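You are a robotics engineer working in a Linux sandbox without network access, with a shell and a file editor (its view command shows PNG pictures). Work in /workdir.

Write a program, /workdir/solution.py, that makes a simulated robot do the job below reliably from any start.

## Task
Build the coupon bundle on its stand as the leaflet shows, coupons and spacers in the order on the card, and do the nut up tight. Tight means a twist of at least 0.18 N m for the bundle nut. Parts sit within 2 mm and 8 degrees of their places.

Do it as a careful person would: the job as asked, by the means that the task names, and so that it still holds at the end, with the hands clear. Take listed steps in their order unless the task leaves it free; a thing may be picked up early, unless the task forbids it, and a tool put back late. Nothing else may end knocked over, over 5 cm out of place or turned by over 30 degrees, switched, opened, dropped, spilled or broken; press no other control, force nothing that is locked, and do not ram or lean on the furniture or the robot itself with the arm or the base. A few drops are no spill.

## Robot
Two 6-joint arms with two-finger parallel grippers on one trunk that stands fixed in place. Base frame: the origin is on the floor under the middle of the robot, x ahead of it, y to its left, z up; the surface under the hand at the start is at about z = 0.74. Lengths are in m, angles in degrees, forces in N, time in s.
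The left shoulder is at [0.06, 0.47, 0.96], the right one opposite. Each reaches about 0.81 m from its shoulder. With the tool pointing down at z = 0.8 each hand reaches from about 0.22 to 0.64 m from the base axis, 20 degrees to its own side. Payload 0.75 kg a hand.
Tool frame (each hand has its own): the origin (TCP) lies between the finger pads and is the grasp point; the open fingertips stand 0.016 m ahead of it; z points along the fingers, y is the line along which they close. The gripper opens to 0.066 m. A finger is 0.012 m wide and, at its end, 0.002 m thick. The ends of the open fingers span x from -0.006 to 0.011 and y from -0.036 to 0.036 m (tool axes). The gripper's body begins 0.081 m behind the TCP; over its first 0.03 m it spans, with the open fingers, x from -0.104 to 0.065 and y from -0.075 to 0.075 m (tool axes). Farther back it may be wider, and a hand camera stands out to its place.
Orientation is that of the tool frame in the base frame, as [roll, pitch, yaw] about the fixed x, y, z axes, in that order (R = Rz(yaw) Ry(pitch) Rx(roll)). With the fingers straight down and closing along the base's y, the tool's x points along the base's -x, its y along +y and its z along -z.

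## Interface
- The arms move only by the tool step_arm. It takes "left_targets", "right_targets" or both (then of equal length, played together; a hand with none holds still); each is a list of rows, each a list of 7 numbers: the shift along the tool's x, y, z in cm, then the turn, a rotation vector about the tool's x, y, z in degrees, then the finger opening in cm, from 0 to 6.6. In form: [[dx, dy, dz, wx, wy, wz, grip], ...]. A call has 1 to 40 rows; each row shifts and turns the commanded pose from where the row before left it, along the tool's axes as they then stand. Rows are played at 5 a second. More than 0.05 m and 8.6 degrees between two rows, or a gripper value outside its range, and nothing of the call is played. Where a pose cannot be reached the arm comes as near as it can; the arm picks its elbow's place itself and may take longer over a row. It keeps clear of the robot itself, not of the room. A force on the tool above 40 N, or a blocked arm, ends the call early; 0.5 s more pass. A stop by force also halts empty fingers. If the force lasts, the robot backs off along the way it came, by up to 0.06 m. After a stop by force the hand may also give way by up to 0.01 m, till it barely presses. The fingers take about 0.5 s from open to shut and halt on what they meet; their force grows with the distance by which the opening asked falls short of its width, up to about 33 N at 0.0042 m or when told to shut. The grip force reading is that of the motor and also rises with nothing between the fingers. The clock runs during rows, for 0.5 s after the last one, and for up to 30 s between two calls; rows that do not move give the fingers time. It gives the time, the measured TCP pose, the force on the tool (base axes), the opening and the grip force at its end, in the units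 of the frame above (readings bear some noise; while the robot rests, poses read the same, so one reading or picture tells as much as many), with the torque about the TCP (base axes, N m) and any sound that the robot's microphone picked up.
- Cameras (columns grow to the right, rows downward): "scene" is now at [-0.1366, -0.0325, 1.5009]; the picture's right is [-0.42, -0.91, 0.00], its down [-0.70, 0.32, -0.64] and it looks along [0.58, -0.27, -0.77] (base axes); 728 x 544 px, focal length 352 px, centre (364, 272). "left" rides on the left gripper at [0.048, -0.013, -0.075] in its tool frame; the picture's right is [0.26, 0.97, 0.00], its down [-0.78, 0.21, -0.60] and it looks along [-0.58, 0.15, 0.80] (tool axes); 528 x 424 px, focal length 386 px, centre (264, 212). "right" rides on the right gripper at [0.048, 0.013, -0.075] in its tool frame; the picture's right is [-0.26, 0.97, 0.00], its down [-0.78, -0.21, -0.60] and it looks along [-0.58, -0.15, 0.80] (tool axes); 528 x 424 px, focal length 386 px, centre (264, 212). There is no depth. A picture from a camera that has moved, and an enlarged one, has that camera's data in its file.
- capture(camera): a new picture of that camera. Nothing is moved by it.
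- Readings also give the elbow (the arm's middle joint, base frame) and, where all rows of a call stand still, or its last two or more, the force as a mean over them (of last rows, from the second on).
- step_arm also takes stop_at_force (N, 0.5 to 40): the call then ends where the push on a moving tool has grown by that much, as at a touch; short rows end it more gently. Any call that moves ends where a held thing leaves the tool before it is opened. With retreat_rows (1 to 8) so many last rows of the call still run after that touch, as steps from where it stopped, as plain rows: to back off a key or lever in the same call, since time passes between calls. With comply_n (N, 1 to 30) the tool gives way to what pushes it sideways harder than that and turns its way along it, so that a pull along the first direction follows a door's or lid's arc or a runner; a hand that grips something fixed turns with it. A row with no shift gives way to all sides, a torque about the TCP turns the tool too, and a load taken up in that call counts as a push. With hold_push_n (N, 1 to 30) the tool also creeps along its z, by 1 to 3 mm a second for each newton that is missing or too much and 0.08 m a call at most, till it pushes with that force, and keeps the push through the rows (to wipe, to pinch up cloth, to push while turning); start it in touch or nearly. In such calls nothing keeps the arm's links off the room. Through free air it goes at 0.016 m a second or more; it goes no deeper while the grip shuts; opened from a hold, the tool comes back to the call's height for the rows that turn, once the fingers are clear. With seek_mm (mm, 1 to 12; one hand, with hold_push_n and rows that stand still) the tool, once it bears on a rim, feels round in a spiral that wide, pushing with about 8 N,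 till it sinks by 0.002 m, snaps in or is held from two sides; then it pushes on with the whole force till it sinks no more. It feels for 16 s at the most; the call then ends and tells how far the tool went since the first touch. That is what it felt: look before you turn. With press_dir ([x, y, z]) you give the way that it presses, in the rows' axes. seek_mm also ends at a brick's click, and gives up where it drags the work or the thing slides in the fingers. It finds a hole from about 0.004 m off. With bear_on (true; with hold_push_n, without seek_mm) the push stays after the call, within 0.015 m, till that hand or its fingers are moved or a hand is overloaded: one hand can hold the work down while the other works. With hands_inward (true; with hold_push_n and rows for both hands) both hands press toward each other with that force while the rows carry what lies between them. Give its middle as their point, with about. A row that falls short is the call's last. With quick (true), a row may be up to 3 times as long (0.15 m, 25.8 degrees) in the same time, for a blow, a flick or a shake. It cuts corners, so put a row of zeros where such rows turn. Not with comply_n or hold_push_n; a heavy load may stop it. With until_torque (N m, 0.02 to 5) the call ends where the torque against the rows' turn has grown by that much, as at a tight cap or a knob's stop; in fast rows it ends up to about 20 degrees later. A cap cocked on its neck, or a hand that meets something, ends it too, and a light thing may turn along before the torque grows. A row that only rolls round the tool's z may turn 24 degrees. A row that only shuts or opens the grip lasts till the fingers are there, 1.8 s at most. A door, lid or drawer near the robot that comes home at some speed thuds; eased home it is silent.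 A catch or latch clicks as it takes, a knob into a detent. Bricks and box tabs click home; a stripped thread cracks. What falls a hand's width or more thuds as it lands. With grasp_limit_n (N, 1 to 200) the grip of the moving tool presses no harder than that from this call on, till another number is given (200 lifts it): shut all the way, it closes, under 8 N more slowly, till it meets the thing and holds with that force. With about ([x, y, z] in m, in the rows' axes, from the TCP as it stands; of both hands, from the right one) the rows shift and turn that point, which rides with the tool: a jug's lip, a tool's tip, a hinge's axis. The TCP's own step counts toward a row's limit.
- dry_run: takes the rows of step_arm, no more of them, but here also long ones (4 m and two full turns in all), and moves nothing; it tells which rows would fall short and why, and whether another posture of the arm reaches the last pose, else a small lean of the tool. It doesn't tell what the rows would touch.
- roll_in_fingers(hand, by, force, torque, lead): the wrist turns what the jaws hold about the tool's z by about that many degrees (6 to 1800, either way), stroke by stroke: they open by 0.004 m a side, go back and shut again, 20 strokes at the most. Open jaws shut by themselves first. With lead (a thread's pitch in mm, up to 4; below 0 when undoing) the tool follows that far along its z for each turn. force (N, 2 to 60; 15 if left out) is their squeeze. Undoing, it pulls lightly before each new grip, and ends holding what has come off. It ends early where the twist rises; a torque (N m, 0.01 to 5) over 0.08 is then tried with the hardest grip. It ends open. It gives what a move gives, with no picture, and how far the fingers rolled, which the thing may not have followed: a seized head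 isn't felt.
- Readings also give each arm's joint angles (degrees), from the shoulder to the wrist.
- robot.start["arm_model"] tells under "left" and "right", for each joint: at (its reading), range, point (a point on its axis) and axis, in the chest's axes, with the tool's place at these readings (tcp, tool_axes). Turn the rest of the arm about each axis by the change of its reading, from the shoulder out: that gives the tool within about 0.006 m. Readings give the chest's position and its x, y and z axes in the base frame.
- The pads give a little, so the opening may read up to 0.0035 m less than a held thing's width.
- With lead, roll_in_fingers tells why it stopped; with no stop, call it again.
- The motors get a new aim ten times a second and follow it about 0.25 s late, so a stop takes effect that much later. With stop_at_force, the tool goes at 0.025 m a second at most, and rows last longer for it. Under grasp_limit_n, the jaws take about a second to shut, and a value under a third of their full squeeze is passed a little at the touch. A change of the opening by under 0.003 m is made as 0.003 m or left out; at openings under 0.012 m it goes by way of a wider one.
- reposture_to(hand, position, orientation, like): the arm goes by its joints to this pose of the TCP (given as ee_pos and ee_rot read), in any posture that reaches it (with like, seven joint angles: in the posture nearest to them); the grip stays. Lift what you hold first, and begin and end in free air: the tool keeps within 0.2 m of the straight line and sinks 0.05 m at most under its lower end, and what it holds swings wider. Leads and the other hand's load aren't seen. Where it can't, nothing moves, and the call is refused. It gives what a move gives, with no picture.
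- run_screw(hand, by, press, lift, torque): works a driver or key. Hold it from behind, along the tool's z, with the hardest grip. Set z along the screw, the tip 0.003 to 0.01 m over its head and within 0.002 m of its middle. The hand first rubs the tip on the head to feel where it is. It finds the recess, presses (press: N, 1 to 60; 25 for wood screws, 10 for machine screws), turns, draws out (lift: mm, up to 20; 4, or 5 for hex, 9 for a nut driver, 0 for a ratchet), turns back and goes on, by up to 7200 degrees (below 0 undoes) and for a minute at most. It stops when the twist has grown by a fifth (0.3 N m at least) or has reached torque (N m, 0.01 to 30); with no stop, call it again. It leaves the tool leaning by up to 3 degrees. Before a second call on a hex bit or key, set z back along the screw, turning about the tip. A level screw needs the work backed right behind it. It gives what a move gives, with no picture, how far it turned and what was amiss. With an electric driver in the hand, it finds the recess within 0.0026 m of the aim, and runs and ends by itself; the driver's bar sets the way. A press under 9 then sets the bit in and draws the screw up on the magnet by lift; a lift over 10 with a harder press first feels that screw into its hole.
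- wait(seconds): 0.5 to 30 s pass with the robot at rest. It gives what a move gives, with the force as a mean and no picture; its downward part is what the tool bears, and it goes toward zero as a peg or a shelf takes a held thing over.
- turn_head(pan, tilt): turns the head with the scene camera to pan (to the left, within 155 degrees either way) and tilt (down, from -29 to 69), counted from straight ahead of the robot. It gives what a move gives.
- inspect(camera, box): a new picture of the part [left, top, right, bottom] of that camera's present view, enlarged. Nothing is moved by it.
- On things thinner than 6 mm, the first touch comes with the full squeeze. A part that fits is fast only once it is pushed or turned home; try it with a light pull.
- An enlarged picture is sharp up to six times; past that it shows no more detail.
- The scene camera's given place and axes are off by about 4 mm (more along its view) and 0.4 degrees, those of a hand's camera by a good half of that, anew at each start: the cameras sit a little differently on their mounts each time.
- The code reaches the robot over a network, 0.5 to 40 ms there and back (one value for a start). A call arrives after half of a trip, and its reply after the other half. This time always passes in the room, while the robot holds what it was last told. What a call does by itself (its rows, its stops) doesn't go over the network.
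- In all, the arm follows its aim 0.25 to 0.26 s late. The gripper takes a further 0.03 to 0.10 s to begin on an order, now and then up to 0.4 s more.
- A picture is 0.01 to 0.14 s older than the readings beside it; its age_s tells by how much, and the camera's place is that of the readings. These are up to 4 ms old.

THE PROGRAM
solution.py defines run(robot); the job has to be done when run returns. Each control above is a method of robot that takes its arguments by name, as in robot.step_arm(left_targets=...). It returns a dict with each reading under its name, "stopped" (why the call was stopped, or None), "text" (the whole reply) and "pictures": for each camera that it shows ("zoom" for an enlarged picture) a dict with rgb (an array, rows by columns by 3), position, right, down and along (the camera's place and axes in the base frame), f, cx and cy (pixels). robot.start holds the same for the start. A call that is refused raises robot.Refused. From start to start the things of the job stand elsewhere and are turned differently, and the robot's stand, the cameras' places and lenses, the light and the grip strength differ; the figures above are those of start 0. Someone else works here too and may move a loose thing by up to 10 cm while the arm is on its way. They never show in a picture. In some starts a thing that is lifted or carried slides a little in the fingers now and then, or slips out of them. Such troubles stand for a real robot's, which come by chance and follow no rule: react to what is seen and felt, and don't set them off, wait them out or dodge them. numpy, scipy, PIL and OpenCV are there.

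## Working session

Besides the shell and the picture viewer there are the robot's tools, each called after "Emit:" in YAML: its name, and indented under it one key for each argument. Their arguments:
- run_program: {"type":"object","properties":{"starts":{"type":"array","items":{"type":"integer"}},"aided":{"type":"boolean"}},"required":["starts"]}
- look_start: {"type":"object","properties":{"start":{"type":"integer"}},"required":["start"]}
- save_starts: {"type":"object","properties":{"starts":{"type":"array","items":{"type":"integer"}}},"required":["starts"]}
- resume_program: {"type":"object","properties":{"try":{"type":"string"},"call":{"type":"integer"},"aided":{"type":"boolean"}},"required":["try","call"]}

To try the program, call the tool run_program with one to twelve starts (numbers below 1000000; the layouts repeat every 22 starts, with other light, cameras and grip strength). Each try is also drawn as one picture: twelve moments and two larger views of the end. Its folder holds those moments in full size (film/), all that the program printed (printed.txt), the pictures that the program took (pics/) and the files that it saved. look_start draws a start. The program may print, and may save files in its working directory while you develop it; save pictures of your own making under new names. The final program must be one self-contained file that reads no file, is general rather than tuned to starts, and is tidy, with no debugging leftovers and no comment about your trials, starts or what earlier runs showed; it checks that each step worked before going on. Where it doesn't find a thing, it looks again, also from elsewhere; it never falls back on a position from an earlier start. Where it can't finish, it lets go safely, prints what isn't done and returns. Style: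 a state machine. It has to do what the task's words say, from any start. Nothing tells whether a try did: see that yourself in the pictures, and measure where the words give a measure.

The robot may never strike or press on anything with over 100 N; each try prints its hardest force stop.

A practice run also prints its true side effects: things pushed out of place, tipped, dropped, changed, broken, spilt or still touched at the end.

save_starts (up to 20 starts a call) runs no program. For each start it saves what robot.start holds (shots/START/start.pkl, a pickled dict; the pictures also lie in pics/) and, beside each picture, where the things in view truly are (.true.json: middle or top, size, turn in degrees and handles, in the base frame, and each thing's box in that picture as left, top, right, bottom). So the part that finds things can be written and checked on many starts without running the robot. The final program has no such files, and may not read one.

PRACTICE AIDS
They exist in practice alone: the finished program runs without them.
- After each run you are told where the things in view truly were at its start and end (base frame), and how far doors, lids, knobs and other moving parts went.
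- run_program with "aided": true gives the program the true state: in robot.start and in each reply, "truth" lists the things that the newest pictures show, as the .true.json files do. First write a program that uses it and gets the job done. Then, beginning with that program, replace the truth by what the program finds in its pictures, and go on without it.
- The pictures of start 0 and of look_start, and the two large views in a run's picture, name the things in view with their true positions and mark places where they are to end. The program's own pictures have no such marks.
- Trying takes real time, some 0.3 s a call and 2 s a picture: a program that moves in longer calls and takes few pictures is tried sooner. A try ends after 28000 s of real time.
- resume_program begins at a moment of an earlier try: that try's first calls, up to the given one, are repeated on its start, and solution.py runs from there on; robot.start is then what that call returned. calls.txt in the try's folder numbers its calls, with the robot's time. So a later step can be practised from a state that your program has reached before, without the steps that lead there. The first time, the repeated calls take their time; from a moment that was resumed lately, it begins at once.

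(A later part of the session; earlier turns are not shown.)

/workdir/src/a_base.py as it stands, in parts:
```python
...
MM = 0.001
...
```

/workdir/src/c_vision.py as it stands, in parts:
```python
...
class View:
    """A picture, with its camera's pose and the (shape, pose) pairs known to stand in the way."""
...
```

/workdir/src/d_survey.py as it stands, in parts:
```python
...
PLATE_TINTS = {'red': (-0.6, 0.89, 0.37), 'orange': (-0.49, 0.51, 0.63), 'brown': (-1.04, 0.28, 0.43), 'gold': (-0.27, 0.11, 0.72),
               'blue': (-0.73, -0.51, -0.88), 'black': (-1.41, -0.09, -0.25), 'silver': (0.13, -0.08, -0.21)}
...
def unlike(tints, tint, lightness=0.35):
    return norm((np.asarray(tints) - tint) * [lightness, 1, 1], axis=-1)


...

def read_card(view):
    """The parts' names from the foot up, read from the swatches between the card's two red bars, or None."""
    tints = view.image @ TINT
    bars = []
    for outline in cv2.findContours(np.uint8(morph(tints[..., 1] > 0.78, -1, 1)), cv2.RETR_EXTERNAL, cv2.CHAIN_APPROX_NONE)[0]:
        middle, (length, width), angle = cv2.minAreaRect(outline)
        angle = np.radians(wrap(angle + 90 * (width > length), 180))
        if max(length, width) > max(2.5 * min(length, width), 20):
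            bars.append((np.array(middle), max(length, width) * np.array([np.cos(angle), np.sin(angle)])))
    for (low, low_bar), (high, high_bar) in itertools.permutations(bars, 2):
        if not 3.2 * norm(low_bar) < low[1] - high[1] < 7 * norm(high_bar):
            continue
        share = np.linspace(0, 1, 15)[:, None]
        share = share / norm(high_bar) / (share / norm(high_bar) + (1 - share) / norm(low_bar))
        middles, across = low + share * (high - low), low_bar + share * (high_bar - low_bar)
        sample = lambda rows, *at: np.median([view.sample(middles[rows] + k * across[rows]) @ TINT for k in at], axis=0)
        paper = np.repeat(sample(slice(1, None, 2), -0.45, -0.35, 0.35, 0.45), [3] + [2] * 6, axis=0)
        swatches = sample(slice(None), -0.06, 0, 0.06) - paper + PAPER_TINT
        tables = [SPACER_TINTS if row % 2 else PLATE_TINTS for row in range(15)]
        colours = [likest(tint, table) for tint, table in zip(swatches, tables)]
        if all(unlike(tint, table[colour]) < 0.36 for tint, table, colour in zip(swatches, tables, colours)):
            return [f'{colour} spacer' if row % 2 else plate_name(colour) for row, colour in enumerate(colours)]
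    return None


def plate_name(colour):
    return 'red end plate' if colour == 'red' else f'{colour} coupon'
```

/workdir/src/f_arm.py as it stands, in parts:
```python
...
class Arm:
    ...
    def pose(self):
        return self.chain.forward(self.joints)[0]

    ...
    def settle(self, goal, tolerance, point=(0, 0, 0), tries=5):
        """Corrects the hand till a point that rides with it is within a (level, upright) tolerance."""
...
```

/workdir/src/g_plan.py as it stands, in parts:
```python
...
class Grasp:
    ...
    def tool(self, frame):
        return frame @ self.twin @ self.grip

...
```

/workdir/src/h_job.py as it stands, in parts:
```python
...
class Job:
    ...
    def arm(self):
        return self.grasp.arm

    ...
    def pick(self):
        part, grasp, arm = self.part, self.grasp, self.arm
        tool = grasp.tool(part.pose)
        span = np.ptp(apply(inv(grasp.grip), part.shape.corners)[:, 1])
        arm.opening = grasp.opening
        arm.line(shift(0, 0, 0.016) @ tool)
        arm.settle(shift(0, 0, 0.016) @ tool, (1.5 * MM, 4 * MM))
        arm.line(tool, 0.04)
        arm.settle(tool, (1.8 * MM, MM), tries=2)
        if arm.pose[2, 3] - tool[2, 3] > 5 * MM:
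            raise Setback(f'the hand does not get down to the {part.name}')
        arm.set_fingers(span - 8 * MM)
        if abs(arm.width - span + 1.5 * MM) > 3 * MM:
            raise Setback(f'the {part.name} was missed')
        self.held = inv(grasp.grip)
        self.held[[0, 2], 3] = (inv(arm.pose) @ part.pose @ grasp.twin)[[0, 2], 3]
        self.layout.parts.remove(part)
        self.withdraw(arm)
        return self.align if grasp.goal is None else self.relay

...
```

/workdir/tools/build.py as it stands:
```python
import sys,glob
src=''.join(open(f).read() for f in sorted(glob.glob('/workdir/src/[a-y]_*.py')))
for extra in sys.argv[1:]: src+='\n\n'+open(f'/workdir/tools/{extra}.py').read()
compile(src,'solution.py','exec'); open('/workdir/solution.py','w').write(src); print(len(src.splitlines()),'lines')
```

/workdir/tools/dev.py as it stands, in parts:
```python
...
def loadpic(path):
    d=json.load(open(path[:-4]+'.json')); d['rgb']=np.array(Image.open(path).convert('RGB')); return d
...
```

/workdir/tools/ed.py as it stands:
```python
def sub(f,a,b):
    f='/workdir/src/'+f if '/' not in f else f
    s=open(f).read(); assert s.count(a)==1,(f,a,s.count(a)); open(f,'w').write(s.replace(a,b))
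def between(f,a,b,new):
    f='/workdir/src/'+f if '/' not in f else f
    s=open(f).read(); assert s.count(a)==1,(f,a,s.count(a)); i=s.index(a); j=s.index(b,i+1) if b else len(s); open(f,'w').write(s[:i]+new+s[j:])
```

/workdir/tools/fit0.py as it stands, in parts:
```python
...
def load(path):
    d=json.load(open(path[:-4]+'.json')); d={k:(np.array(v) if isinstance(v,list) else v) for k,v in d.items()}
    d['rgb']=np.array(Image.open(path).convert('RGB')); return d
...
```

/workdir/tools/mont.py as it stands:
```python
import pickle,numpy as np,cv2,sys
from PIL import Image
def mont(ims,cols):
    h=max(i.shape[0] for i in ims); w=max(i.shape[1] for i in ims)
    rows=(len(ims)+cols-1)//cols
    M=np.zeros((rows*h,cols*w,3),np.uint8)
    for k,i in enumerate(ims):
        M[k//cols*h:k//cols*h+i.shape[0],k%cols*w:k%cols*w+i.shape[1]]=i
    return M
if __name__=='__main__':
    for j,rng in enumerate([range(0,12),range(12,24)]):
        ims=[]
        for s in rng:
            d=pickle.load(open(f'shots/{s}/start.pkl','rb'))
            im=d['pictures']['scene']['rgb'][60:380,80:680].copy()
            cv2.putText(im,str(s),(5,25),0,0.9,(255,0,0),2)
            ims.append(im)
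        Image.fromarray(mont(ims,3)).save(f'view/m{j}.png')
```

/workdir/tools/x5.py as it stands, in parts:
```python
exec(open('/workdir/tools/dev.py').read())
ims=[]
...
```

View /workdir/runs/028_start55/pics/010_zoom.png

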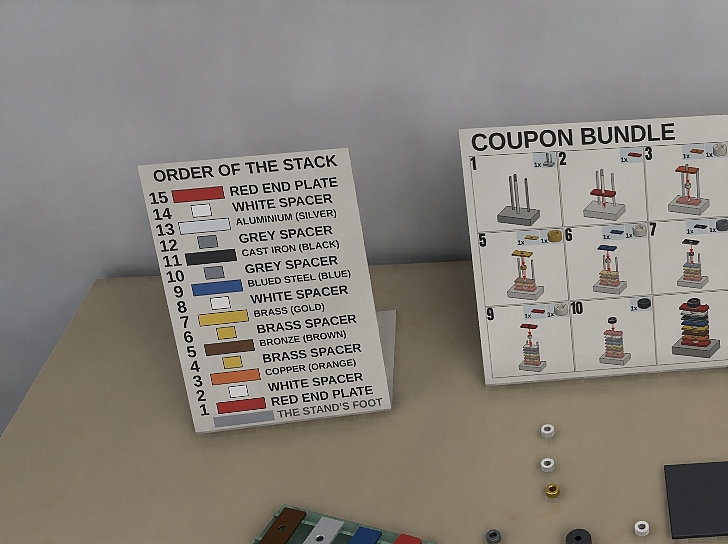

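```bash
cd /workdir; cat tools/dev.py; sed -n 1,75p src/c_vision.py
```

```text
import sys,glob,pickle,json,time,os
sys.path.insert(0,'/workdir/tools')
for f in sorted(glob.glob('/workdir/src/[a-y]_*.py')): exec(compile(open(f).read(),f,'exec'))
from mont import mont
from PIL import Image
np.set_printoptions(suppress=True,linewidth=200,precision=3)
def loadpic(path):
    d=json.load(open(path[:-4]+'.json')); d['rgb']=np.array(Image.open(path).convert('RGB')); return d
def runpics(run):
    log=[l for l in pickle.load(open(f'/workdir/runs/{run}/log.pkl','rb')) if l['pics']]
    fs=[f for f in sorted(glob.glob(f'/workdir/runs/{run}/pics/*.png')) if not os.path.basename(f).startswith('000')]
    assert len(fs)==len(log),(len(fs),len(log))
    for f,l in zip(fs,log): l['file']=f
    return log
def readpose(st,h): return pose(Rotation.from_euler('xyz',st[h+'_ee_rot'],degrees=True).as_matrix(),st[h+'_ee_pos'])
def overlay(view,items,scale=1,text='',crop=None,gamma=0.8):
    im=(255*(view.rgb/255.)**gamma).astype(np.uint8)
    im=cv2.resize(im,None,fx=scale,fy=scale,interpolation=cv2.INTER_CUBIC if scale>=1 else cv2.INTER_AREA).copy()
    for shape,fr in items:
        P,U,N=view.edges(shape,fr)
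        if len(U)==0: continue
        o,c=view.match(U,N,1.5)
        for u,k in zip(U,c*(abs(o)<0.8)):
            cv2.circle(im,tuple(np.round(((u+0.5)*scale-0.5)*16).astype(int)),12,(0,255,0) if k>0.5 else (255,0,0),-1,cv2.LINE_AA,4)
    if crop is not None:
        u,v,r=[int(c*scale) for c in crop]; im=cv2.copyMakeBorder(im,r,r,r,r,cv2.BORDER_CONSTANT)[max(v,0):max(v,0)+2*r,max(u,0):max(u,0)+2*r].copy()
    for i,t in enumerate(text.split('\n')): cv2.putText(im,t,(3,12+13*i),0,0.42,(255,255,0))
    return im
def show(ims,cols,name='a'): Image.fromarray(mont(ims,cols)).save(f'/workdir/view/{name}.png')

# ---------------------------------------------------------------- fitting shapes to pictures

class View:
    """A picture, with its camera's pose and the (shape, pose) pairs known to stand in the way."""

    def __init__(self, picture, camera=None, blockers=()):
        if camera is None:
            camera = camera_pose(picture)
        self.camera, self.eye, self.blockers = camera, camera[:3, 3], list(blockers)
        self.focal, self.centre = picture['f'], np.array([picture['cx'], picture['cy']]) - 0.5
        self.rgb = np.asarray(picture['rgb'])
        self.size = np.array(self.rgb.shape[1::-1])
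        self.image = cv2.GaussianBlur(np.log(self.rgb.astype(np.float32) + 12), (0, 0), 0.7)
        self.edge_maps = None

    def within(self, frame):
        """The same view in the axes of another frame."""
        view, back = copy.copy(self), inv(frame)
        view.camera, view.eye = back @ self.camera, apply(back, self.eye)
        view.blockers = [(shape, back @ place) for shape, place in self.blockers]
        return view

    def local(self, points):
        return (np.asarray(points) - self.eye) @ self.camera[:3, :3]

    def pixels(self, points):
        local = self.local(points)
        return self.centre + self.focal * local[..., :2] / np.maximum(local[..., 2:], MM)

    def at_height(self, pixels, z):
        flat = (np.asarray(pixels) - self.centre) / self.focal
        rays = flat @ self.camera[:3, :2].T + self.camera[:3, 2]
        return self.eye + rays * (z - self.eye[2]) / rays[..., 2:]

    def scale(self, point):
        """Pixels per metre at a point."""
        return self.focal / max(self.local(point)[2], MM)

    def inside(self, pixels, border=3):
        return ((pixels > border) & (pixels < self.size - 1 - border)).all(-1)

    def free(self, points):
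        free = np.ones(len(points), bool)
        for shape, frame in self.blockers:
            back = inv(frame)
            free &= ~shape.hides(apply(back, points), apply(back, self.eye), 0.5 * MM)
        return free

    def sample(self, pixels):
        grid = pixels.reshape(len(pixels), -1, 2).astype(np.float32)
        values = cv2.remap(self.image, grid, None, cv2.INTER_LINEAR, borderMode=cv2.BORDER_REPLICATE)
        return values.reshape(*pixels.shape[:-1], 3)

    def edges(self, shape, frame):
        """The shape's visible edge points in space and in the picture, with their normals there."""
        points, directions = shape.edges(apply(inv(frame), self.eye))
        points = apply(frame, points)
        pixels = self.pixels(points)
        tangents = self.pixels(points + 0.1 * MM * directions @ frame[:3, :3].T) - pixels
        normals = tangents[:, ::-1] * [-1, 1] / (norm(tangents, axis=1)[:, None] + 1e-9)
        seen = self.inside(pixels) & self.free(points)
        return points[seen], pixels[seen], normals[seen]

    def match(self, pixels, normals, reach):
        """How far along its normal the likeliest edge lies from each pixel, and how clear it is."""
        steps = np.arange(-reach - 1, reach + 1.01, 0.5)
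        tangents = normals[:, ::-1] * [-1, 1]
        across = pixels[:, None] + steps[:, None] * normals[:, None]
        profile = np.mean([self.sample(across + k * tangents[:, None]) for k in (-2, -1, 0, 1, 2)], axis=0)
        slope, steps = norm(profile[:, 2:] - profile[:, :-2], axis=2), steps[2:-2]
        before, here, after = slope[:, :-2], slope[:, 1:-1], slope[:, 2:]
        merit = ((here >= after) & (here > before)) * here / (here + 0.06) * np.exp(-0.5 * (steps / reach) ** 2)
        rows, best = np.arange(len(pixels)), merit.argmax(1)
        before, here, after = before[rows, best], here[rows, best], after[rows, best]
```

```bash
cd /workdir; cat > tools/t_card2.py <<'EOF'
exec(open('/workdir/tools/dev.py').read())
import re
src=open('/workdir/src/d_survey.py').read()
v=View(loadpic('/workdir/runs/028_start55/pics/010_zoom.png'))
body=src[src.index('def read_card'):src.index('def plate_name')]
body=body.replace("        if all(unlike","        print(low,high,low_bar,high_bar,max(unlike(tint, table[colour]) for tint, table, colour in zip(swatches, tables, colours)),colours)\n        if False and all(unlike")
exec(body); print(read_card(v))
EOF
python3 tools/t_card2.py
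```

```text
[407.5 539. ] [241.128 405.065] [25.  0.] [46.057 -5.527] 0.6366340839525473 ['red', 'gold', 'silver', 'white', 'silver', 'white', 'silver', 'white', 'silver', 'white', 'silver', 'white', 'silver', 'white', 'red']
[407.5 539. ] [197.873 194.102] [25.  0.] [50.041 -4.549] 0.23321873129478596 ['red', 'white', 'silver', 'white', 'silver', 'white', 'silver', 'white', 'silver', 'white', 'silver', 'white', 'black', 'white', 'red']
[241.128 405.065] [197.873 194.102] [46.057 -5.527] [50.041 -4.549] 0.23215032760532903 ['red', 'white', 'orange', 'gold', 'brown', 'gold', 'gold', 'white', 'blue', 'grey', 'black', 'grey', 'silver', 'white', 'red']
None
```

```bash
cd /workdir; python3 - <<'EOF'
exec(open('tools/ed.py').read())
sub('src/d_survey.py',"        if not 3.2 * norm(low_bar) < low[1] - high[1] < 7 * norm(high_bar):","        if not (3.2 * norm(low_bar) < low[1] - high[1] < 7 * norm(high_bar) and norm(high_bar - low_bar) < 0.4 * norm(high_bar)):")
sub('src/d_survey.py',"""        if all(unlike(tint, table[colour]) < 0.36 for tint, table, colour in zip(swatches, tables, colours)):""","""        distinct = len(set(colours[::2])) == len(PLATE_TINTS)
        if distinct and all(unlike(tint, table[colour]) < 0.36 for tint, table, colour in zip(swatches, tables, colours)):""")
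EOF
cat > tools/t_card2.py <<'EOF'
exec(open('/workdir/tools/dev.py').read())
from collections import Counter
C=Counter()
for d in sorted(glob.glob('/workdir/runs/*_start*')):
    fs=sorted(glob.glob(d+'/pics/01[0-3]_zoom.png'))[:1]
    if not fs or int(os.path.basename(d)[:3])<15: continue
    r=read_card(View(loadpic(fs[0]))); C[r and ' '.join(x[:3] for x in r)]+=1
    if not r: print(d)
D=pickle.load(open('/workdir/view/sv.pkl','rb'))
for lay in range(22):
    P,T=D[lay]
    for i,p in enumerate(P[9:]):
        r=read_card(View(p))
        if r: break
    C[(i,r and ' '.join(x[:3] for x in r))]+=1
print(C)
EOF
python3 tools/t_card2.py; grep -n -B12 -A25 "SETBACK" runs/028_start54/notes.txt | cut -c1-170
```

```text
/workdir/runs/015_start1
/workdir/runs/015_start7
/workdir/runs/016_start12
/workdir/runs/016_start13
/workdir/runs/016_start14
/workdir/runs/016_start15
/workdir/runs/016_start16
/workdir/runs/016_start17
/workdir/runs/016_start18
/workdir/runs/016_start19
/workdir/runs/016_start20
/workdir/runs/016_start21
/workdir/runs/017_start5
Counter({'red whi ora gol bro gol gol whi blu gre bla gre sil whi red': 23, (0, 'red whi ora gol bro gol gol whi blu gre bla gre sil whi red'): 22, None: 13})
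103- 262.0 #159    height [ -0.4   0.4 110.5   0.3   0.1  -0.1]
104- 262.0 #159 lower 
105- 264.1 #160    height [-0.1  0.1 95.8  0.  -0.1  0. ]
106- 269.7 #163 check 
107- 271.5 #165    fit find_stand<find_on_stud bundle 0.73 905 [ 0.3 -0.3  0.4 -0.1 -0.3  0.1]
108- 271.5 #165    fit find_on_stud<check SPACER 0.66 263 [-0.3  0.1  0.4  1.  -1.3  0.4]
109- 271.5 #165 choose 
110- 271.5 #165 examine brown coupon left [0.544, 0.183, 0.754] lean 10 cost 1.1 
111- 280.2 #168    fit find_part<examine COUPON 0.82 303 [ 1.3 -5.3 -1.9 -0.1  0.3 -0. ]
112- 280.2 #168 pick 
113- 282.3 #169    settle left True 0 [ 0.1  0.5 -1.8]
114- 285.5 #172    settle left False 2 [ 3.8 -0.9  5.6]
115: 285.5 #172 SETBACK the hand does not get down to the brown coupon
116- 285.5 #172 recover 
117- 287.8 #174 survey 
118- 292.7 #185     13 parts ['grey spacer'] stand [0.298, 0.008] -89 bias [-4.06 -3.76]
119- 292.7 #185 choose 
120- 292.7 #185 examine brown coupon left [0.548, 0.179, 0.754] lean 10 cost 1.1 
121- 303.2 #187    fit find_part<examine COUPON 0.83 307 [-3.1 -1.6 -1.7 -0.   0.3 -0.1]
122- 303.2 #187 pick 
123- 305.3 #188    settle left True 0 [ 0.2  1.1 -0.2]
124- 308.6 #191    settle left False 2 [-1.   0.5 -3.8]
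125- 310.2 #192    fingers left 42.8 49.7
126- 312.0 #193 align 
127- 316.9 #196    fit find_held<align COUPON 0.82 262 [ 0.2 -0.2 -1.3 -0.   1.8 -0.1]
128- 316.9 #197    fit find_stand<align bundle 0.77 348 [ 0.5  0.7 -0.1 -0.  -0.  -0.2]
129- 316.9 #197 thread 
130- 325.9 #204    settle left False 5 [ 0.   1.2 -0.9]
131- 327.7 #205    height [ -0.6   0.  111.4   0.    0.    0. ]
132- 327.7 #205 lower 
133- 329.8 #206    height [-1.3 -0.5 96.8  0.   0.  -0.4]
134- 336.3 #209 check 
135- 338.1 #211    fit find_stand<find_on_stud bundle 0.75 851 [-0.4 -0.2  0.3 -0.2  0.2  0.1]
136- 338.1 #211    fit find_on_stud<check COUPON 0.86 235 [-0.2 -0.1  0.5  0.  -0.1 -0.1]
137- 338.1 #211 choose 
138- 338.1 #211 examine gold spacer right [0.511, -0.188, 0.74] lean 14 cost 1.7 
139- 346.7 #214    fit find_part<examine SPACER 0.69 358 [ 0.9  4.6 -0.9  0.7 -0.7  1.4]
140- 346.7 #214 pick 
```

```bash
cd /workdir; grep -B9 -A16 "SETBACK" runs/028_start45/notes.txt | cut -c1-170
```

```text
 179.8 #102 lower 
 181.9 #103    height [ 0.3  0.7 95.5  0.1 -0.2  0.4]
 189.1 #106 check 
 190.8 #108    fit find_stand<find_on_stud bundle 0.67 742 [ 1.1  0.8 -1.1  0.4 -0.2  0. ]
 190.8 #108    fit find_on_stud<check END_PLATE 0.93 245 [ 0.3 -0.3 -0.4  0.1  0.2 -0. ]
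 190.8 #108 choose 
 190.8 #108 examine white spacer right [0.43, -0.204, 0.74] lean 14 cost 1.8 
 199.2 #111    fit find_part<examine SPACER 0.14 332 [-14.9 -11.5  -0.9   1.8  -0.8   2.9]
 199.2 #111    fit find_part<examine SPACER 0.2 351 [ -7.9  -7.1 -11.7  -2.2   9.3   1.6]
 199.2 #111 SETBACK the white spacer is not where it was seen
 199.2 #111 recover 
 199.2 #111 survey 
 204.7 #122     16 parts ['white spacer'] stand [0.26, 0.003] -90 bias [ 4.74 -1.66]
 204.7 #122 choose 
 204.7 #122 examine white spacer right [0.36, -0.245, 0.74] lean 14 cost 1.8 
 213.2 #124    fit find_part<examine SPACER 0.73 359 [-4.1 -1.9 -0.5 -0.  -0.8 -2.4]
 213.2 #124 pick 
 216.2 #126    settle right True 1 [-0.1 -1.4 -0.1]
 217.6 #127    settle right True 0 [0.7 0.2 0.8]
 218.7 #128    fingers right 7.0 14.0
 220.5 #129 align 
 223.2 #131    fit find_held<align SPACER 0.63 284 [-0.7 -0.1 -0.   0.5 -0.7 -0.2]
 223.2 #132    fit find_stand<align bundle 0.74 313 [-0.9 -0.4  1.6 -0.3  0.4 -0.4]
 223.2 #132 thread 
 226.7 #134    settle right True 0 [-0.4 -0.6 -1.7]
 228.4 #135    height [  0.1  -0.3 108.4  -0.1   0.1  -0.2]
--
 557.0 #328    fit find_on_stud<check SPACER 0.78 241 [ 0.2  0.1  0.2  0.9 -0.9 -0.6]
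 557.0 #328 choose 
 557.0 #328 examine black coupon right [0.412, 0.017, 0.754] lean 30 cost 3.3 
 562.3 #330    fit find_part<examine COUPON 0.88 294 [ 3.1  1.5  0.4  0.2 -0.1 -0.4]
 562.3 #330 pick 
 564.6 #331    settle right True 0 [ 0.5 -0.2  0.9]
 566.4 #332    settle right True 0 [0.6 0.5 0.2]
 567.5 #333    fingers right 42.8 49.8
 569.2 #334 align 
 572.0 #336 SETBACK the right arm stopped: stopped in row 6 (right hand): the held thing left the tool; the commanded pose is now the measured one
 572.0 #336 recover 
 575.6 #339 survey 
 581.3 #351     7 parts ['white spacer'] stand [0.261, 0.004] -90 bias [ 5.17 -0.79]
 581.3 #351 choose 
 581.3 #351 examine black coupon left [0.345, -0.008, 0.74] lean 10 cost 1.4 
 594.1 #353    fit find_part<examine COUPON 0.86 305 [-0.4 -1.1  1.7 -0.2 -0.  -0.2]
 594.1 #353 pick 
 598.1 #356    settle left True 2 [ 0.3 -0.1  0.9]
 599.9 #357    settle left True 0 [-1.4  1.  -0.2]
 601.0 #358    fingers left 42.8 49.8
 604.2 #359 align 
 609.4 #361    fit find_held<align COUPON 0.76 271 [ 0.2  0.  -0.5  0.   0.1  0. ]
 609.4 #362    fit find_stand<align bundle 0.67 284 [-0.6 -0.6 -1.6  0.   0.2  0.2]
 609.4 #362 thread 
 615.3 #366    settle left True 2 [-0.1 -0.1  0.7]
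 617.1 #367    height [  0.2   0.7 110.1  -0.1   0.1   0. ]
--
 664.4 #396 check 
 666.1 #398    fit find_stand<find_on_stud bundle 0.65 1101 [-0.1  0.1  0.  -0.2  0.2 -0.1]
 666.1 #398    fit find_on_stud<check SPACER 0.72 244 [-0.2  0.1  0.7  1.  -1.1 -0.8]
 666.1 #398 choose 
 666.1 #398 examine silver coupon left [0.496, 0.094, 0.754] lean 10 cost 0.9 
 675.7 #401    fit find_part<examine COUPON 0.8 306 [ 6.6  6.4  2.5 -0.4 -0.2 -0.1]
 675.7 #401 pick 
 677.9 #402    settle left True 0 [-0.6 -0.4 -2.4]
 681.1 #405    settle left False 2 [ 2.  -2.8  6.1]
 681.1 #405 SETBACK the hand does not get down to the silver coupon
 681.1 #405 recover 
 684.4 #408 survey 
 689.4 #419     5 parts ['white spacer'] stand [0.261, 0.004] -90 bias [ 5.09 -0.81]
 689.4 #419 choose 
 689.4 #419 examine silver coupon left [0.504, 0.101, 0.754] lean 10 cost 1.0 
 701.5 #421    fit find_part<examine COUPON 0.81 305 [-1.8 -0.6  2.6 -0.3 -0.2 -0.2]
 701.5 #421 pick 
 705.5 #424    settle left True 2 [ 1.4  0.3 -0. ]
 707.2 #425    settle left True 0 [-0.7  1.5 -0.6]
 708.4 #426    fingers left 42.8 49.8
 710.1 #427 align 
 715.0 #430    fit find_held<align COUPON 0.79 264 [-0.  -0.2 -1.3 -0.5  0.8 -0.2]
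 715.0 #431    fit find_stand<align bundle 0.63 361 [-1.4 -0.  -1.   0.3  0.2  0.4]
 715.0 #431 thread 
 719.5 #433    settle left True 0 [0.4 0.1 1.5]
 721.5 #434    height [  0.2  -0.4 109.9  -0.    0.    0. ]
```

```bash
cd /workdir; cat tools/rec.py; python3 tools/rec.py 028_start54 279 312; python3 tools/rec.py 028_start45 674 683
```

```text
exec(open('/workdir/tools/dev.py').read())
def loadrec(run):
    start,log=pickle.load(open(f'/workdir/runs/{run}/rec.pkl','rb'))
    fs=iter([f for f in sorted(glob.glob(f'/workdir/runs/{run}/pics/*.png'),key=lambda f:int(os.path.basename(f).split('_')[0])) if not os.path.basename(f).startswith('000')])
    for name,kw,r in log:
        if isinstance(r,dict):
            for c,p in r['pictures'].items(): p['file']=next(fs)
    return start,log
if __name__=='__main__' and len(sys.argv)>3 and sys.argv[0].endswith('rec.py'):
    start,log=loadrec(sys.argv[1])
    for i,(name,kw,r) in enumerate(log):
        if isinstance(r,str): print(i,name,r); continue
        if 'time' in r and float(sys.argv[2])<=r['time']<=float(sys.argv[3]):
            h='left' if 'left_targets' in kw or kw.get('hand')=='left' else 'right'
            if h+'_ee_pos' in r: print(i+1,r['time'],name,h[0],len(kw.get(h+'_targets',[])),r[h+'_ee_pos'],r[h+'_ee_rot'],'F',r[h+'_contact_force'],'M',r[h+'_moment'],r[h+'_gripper_width'],r[h+'_grasp_force'],r['stopped'] or '',[l for l in r['text'].split('\n') if not l.startswith(('left_','right_','time','chest','head','truth'))] if len(sys.argv)>4 else '')
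            else: print(i+1,r['time'],name,[p['file'].split('/')[-1] for p in r['pictures'].values()])
167 280.2 step_arm l 17 [0.5423, 0.2101, 0.8144] [-179.8, 9.3, 89.8] F [-1.9, 1.2, 0.7] M [0.03, 0.04, 0.0] 0.0659 0.2  
169 282.3 step_arm l 6 [0.5456, 0.1797, 0.7829] [-179.6, 9.5, 89.8] F [-3.1, 1.7, 1.6] M [-0.02, -0.08, -0.04] 0.0659 0.1  
170 283.6 step_arm l 4 [0.544, 0.1796, 0.7672] [-179.5, 9.6, 89.9] F [0.9, -0.3, 0.3] M [0.03, 0.0, 0.02] 0.0659 0.1  
171 284.6 step_arm l 2 [0.5445, 0.1797, 0.7669] [-179.5, 9.5, 89.8] F [-3.8, 2.1, 1.6] M [-0.02, 0.02, 0.01] 0.0659 0.1  
172 285.5 step_arm l 2 [0.5493, 0.1783, 0.7743] [179.2, 9.9, 89.5] F [2.9, -1.6, -1.2] M [0.03, -0.01, 0.02] 0.0659 0.2  
173 286.5 step_arm l 2 [0.5483, 0.1787, 0.7745] [179.5, 9.7, 89.5] F [1.7, -1.0, -1.7] M [0.02, -0.01, 0.01] 0.0659 0.1  
174 287.8 step_arm l 4 [0.549, 0.1795, 0.8044] [179.3, 9.5, 89.4] F [0.4, -0.5, -1.1] M [-0.02, -0.02, -0.03] 0.0659 0.0  
175 291.6 step_arm l 16 [0.2347, 0.5505, 1.0519] [179.7, 0.0, -178.3] F [1.4, -1.2, -1.1] M [0.01, -0.04, 0.02] 0.0659 0.0  
176 292.7 turn_head r 0 [0.2456, -0.5388, 1.0533] [176.0, 2.8, 179.7] F [-0.3, -0.1, -0.9] M [-0.03, -0.01, -0.02] 0.0659 0.1  
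186 303.2 step_arm l 17 [0.5471, 0.2047, 0.8207] [179.9, 9.5, 90.2] F [-3.0, 1.7, 0.5] M [0.0, -0.03, 0.04] 0.0659 0.0  
188 305.3 step_arm l 6 [0.5455, 0.1804, 0.7847] [-179.8, 9.7, 90.1] F [-2.9, 1.7, 0.5] M [0.04, 0.0, -0.03] 0.0659 0.0  
189 306.7 step_arm l 4 [0.5454, 0.1796, 0.7674] [-179.4, 9.4, 89.7] F [-1.7, 2.2, 1.4] M [0.04, 0.03, 0.03] 0.0659 0.0  
190 307.6 step_arm l 2 [0.5449, 0.1798, 0.7653] [-179.5, 9.4, 89.7] F [2.3, -0.6, -0.4] M [0.04, 0.04, 0.04] 0.0659 0.0  
191 308.6 step_arm l 2 [0.5444, 0.1797, 0.7651] [-179.4, 9.4, 89.8] F [2.6, -2.1, -1.1] M [0.0, -0.03, -0.04] 0.0659 0.0  
192 310.2 step_arm l 2 [0.5436, 0.1797, 0.7651] [-179.4, 9.5, 89.8] F [4.1, -0.3, -0.8] M [0.0, 0.06, -0.03] 0.0497 23.0  
193 312.0 step_arm l 6 [0.542, 0.1813, 0.7963] [-178.8, 8.9, 89.9] F [0.9, 0.1, -1.8] M [-0.03, -0.01, -0.01] 0.0497 22.8  
400 675.7 step_arm l 17 [0.4973, 0.1231, 0.81] [-179.9, 6.4, 84.8] F [-3.7, 2.6, 0.1] M [0.0, -0.04, 0.02] 0.0658 0.0  
402 677.9 step_arm l 6 [0.4997, 0.1037, 0.7795] [-179.9, 6.6, 84.8] F [-3.1, 2.3, 0.1] M [0.05, 0.01, -0.01] 0.0658 0.1  
403 679.2 step_arm l 4 [0.4996, 0.1063, 0.7644] [-179.9, 7.0, 84.7] F [1.2, -0.3, 1.3] M [0.03, 0.0, -0.01] 0.0658 0.0  
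404 680.1 step_arm l 2 [0.4998, 0.1044, 0.7643] [179.9, 6.6, 84.6] F [-2.6, 2.7, -0.7] M [-0.04, -0.03, 0.02] 0.0658 0.0  
405 681.1 step_arm l 2 [0.502, 0.1012, 0.7718] [179.2, 7.6, 84.4] F [3.1, -1.9, -0.7] M [0.05, 0.01, 0.01] 0.0658 0.0  
406 682.0 step_arm l 2 [0.5021, 0.1012, 0.772] [179.1, 7.6, 84.5] F [3.0, -2.2, -0.7] M [0.03, 0.02, 0.04] 0.0658 0.0  
```

```bash
cd /workdir; python3 - <<'EOF'
exec(open('tools/ed.py').read())
sub('src/h_job.py',"""        if arm.pose[2, 3] - tool[2, 3] > 5 * MM:
            raise""","""        if not arm.settle(tool, (4 * MM, 4 * MM), tries=2):
            raise""")
EOF
python3 tools/build.py record; (for i in $(seq 1 60); do free -m | sed -n 2p; ps aux --sort=-rss | head -4 | cut -c1-150; sleep 60; done > /tmp/mem.txt 2>&1 &)
```

```text
1888 lines
```

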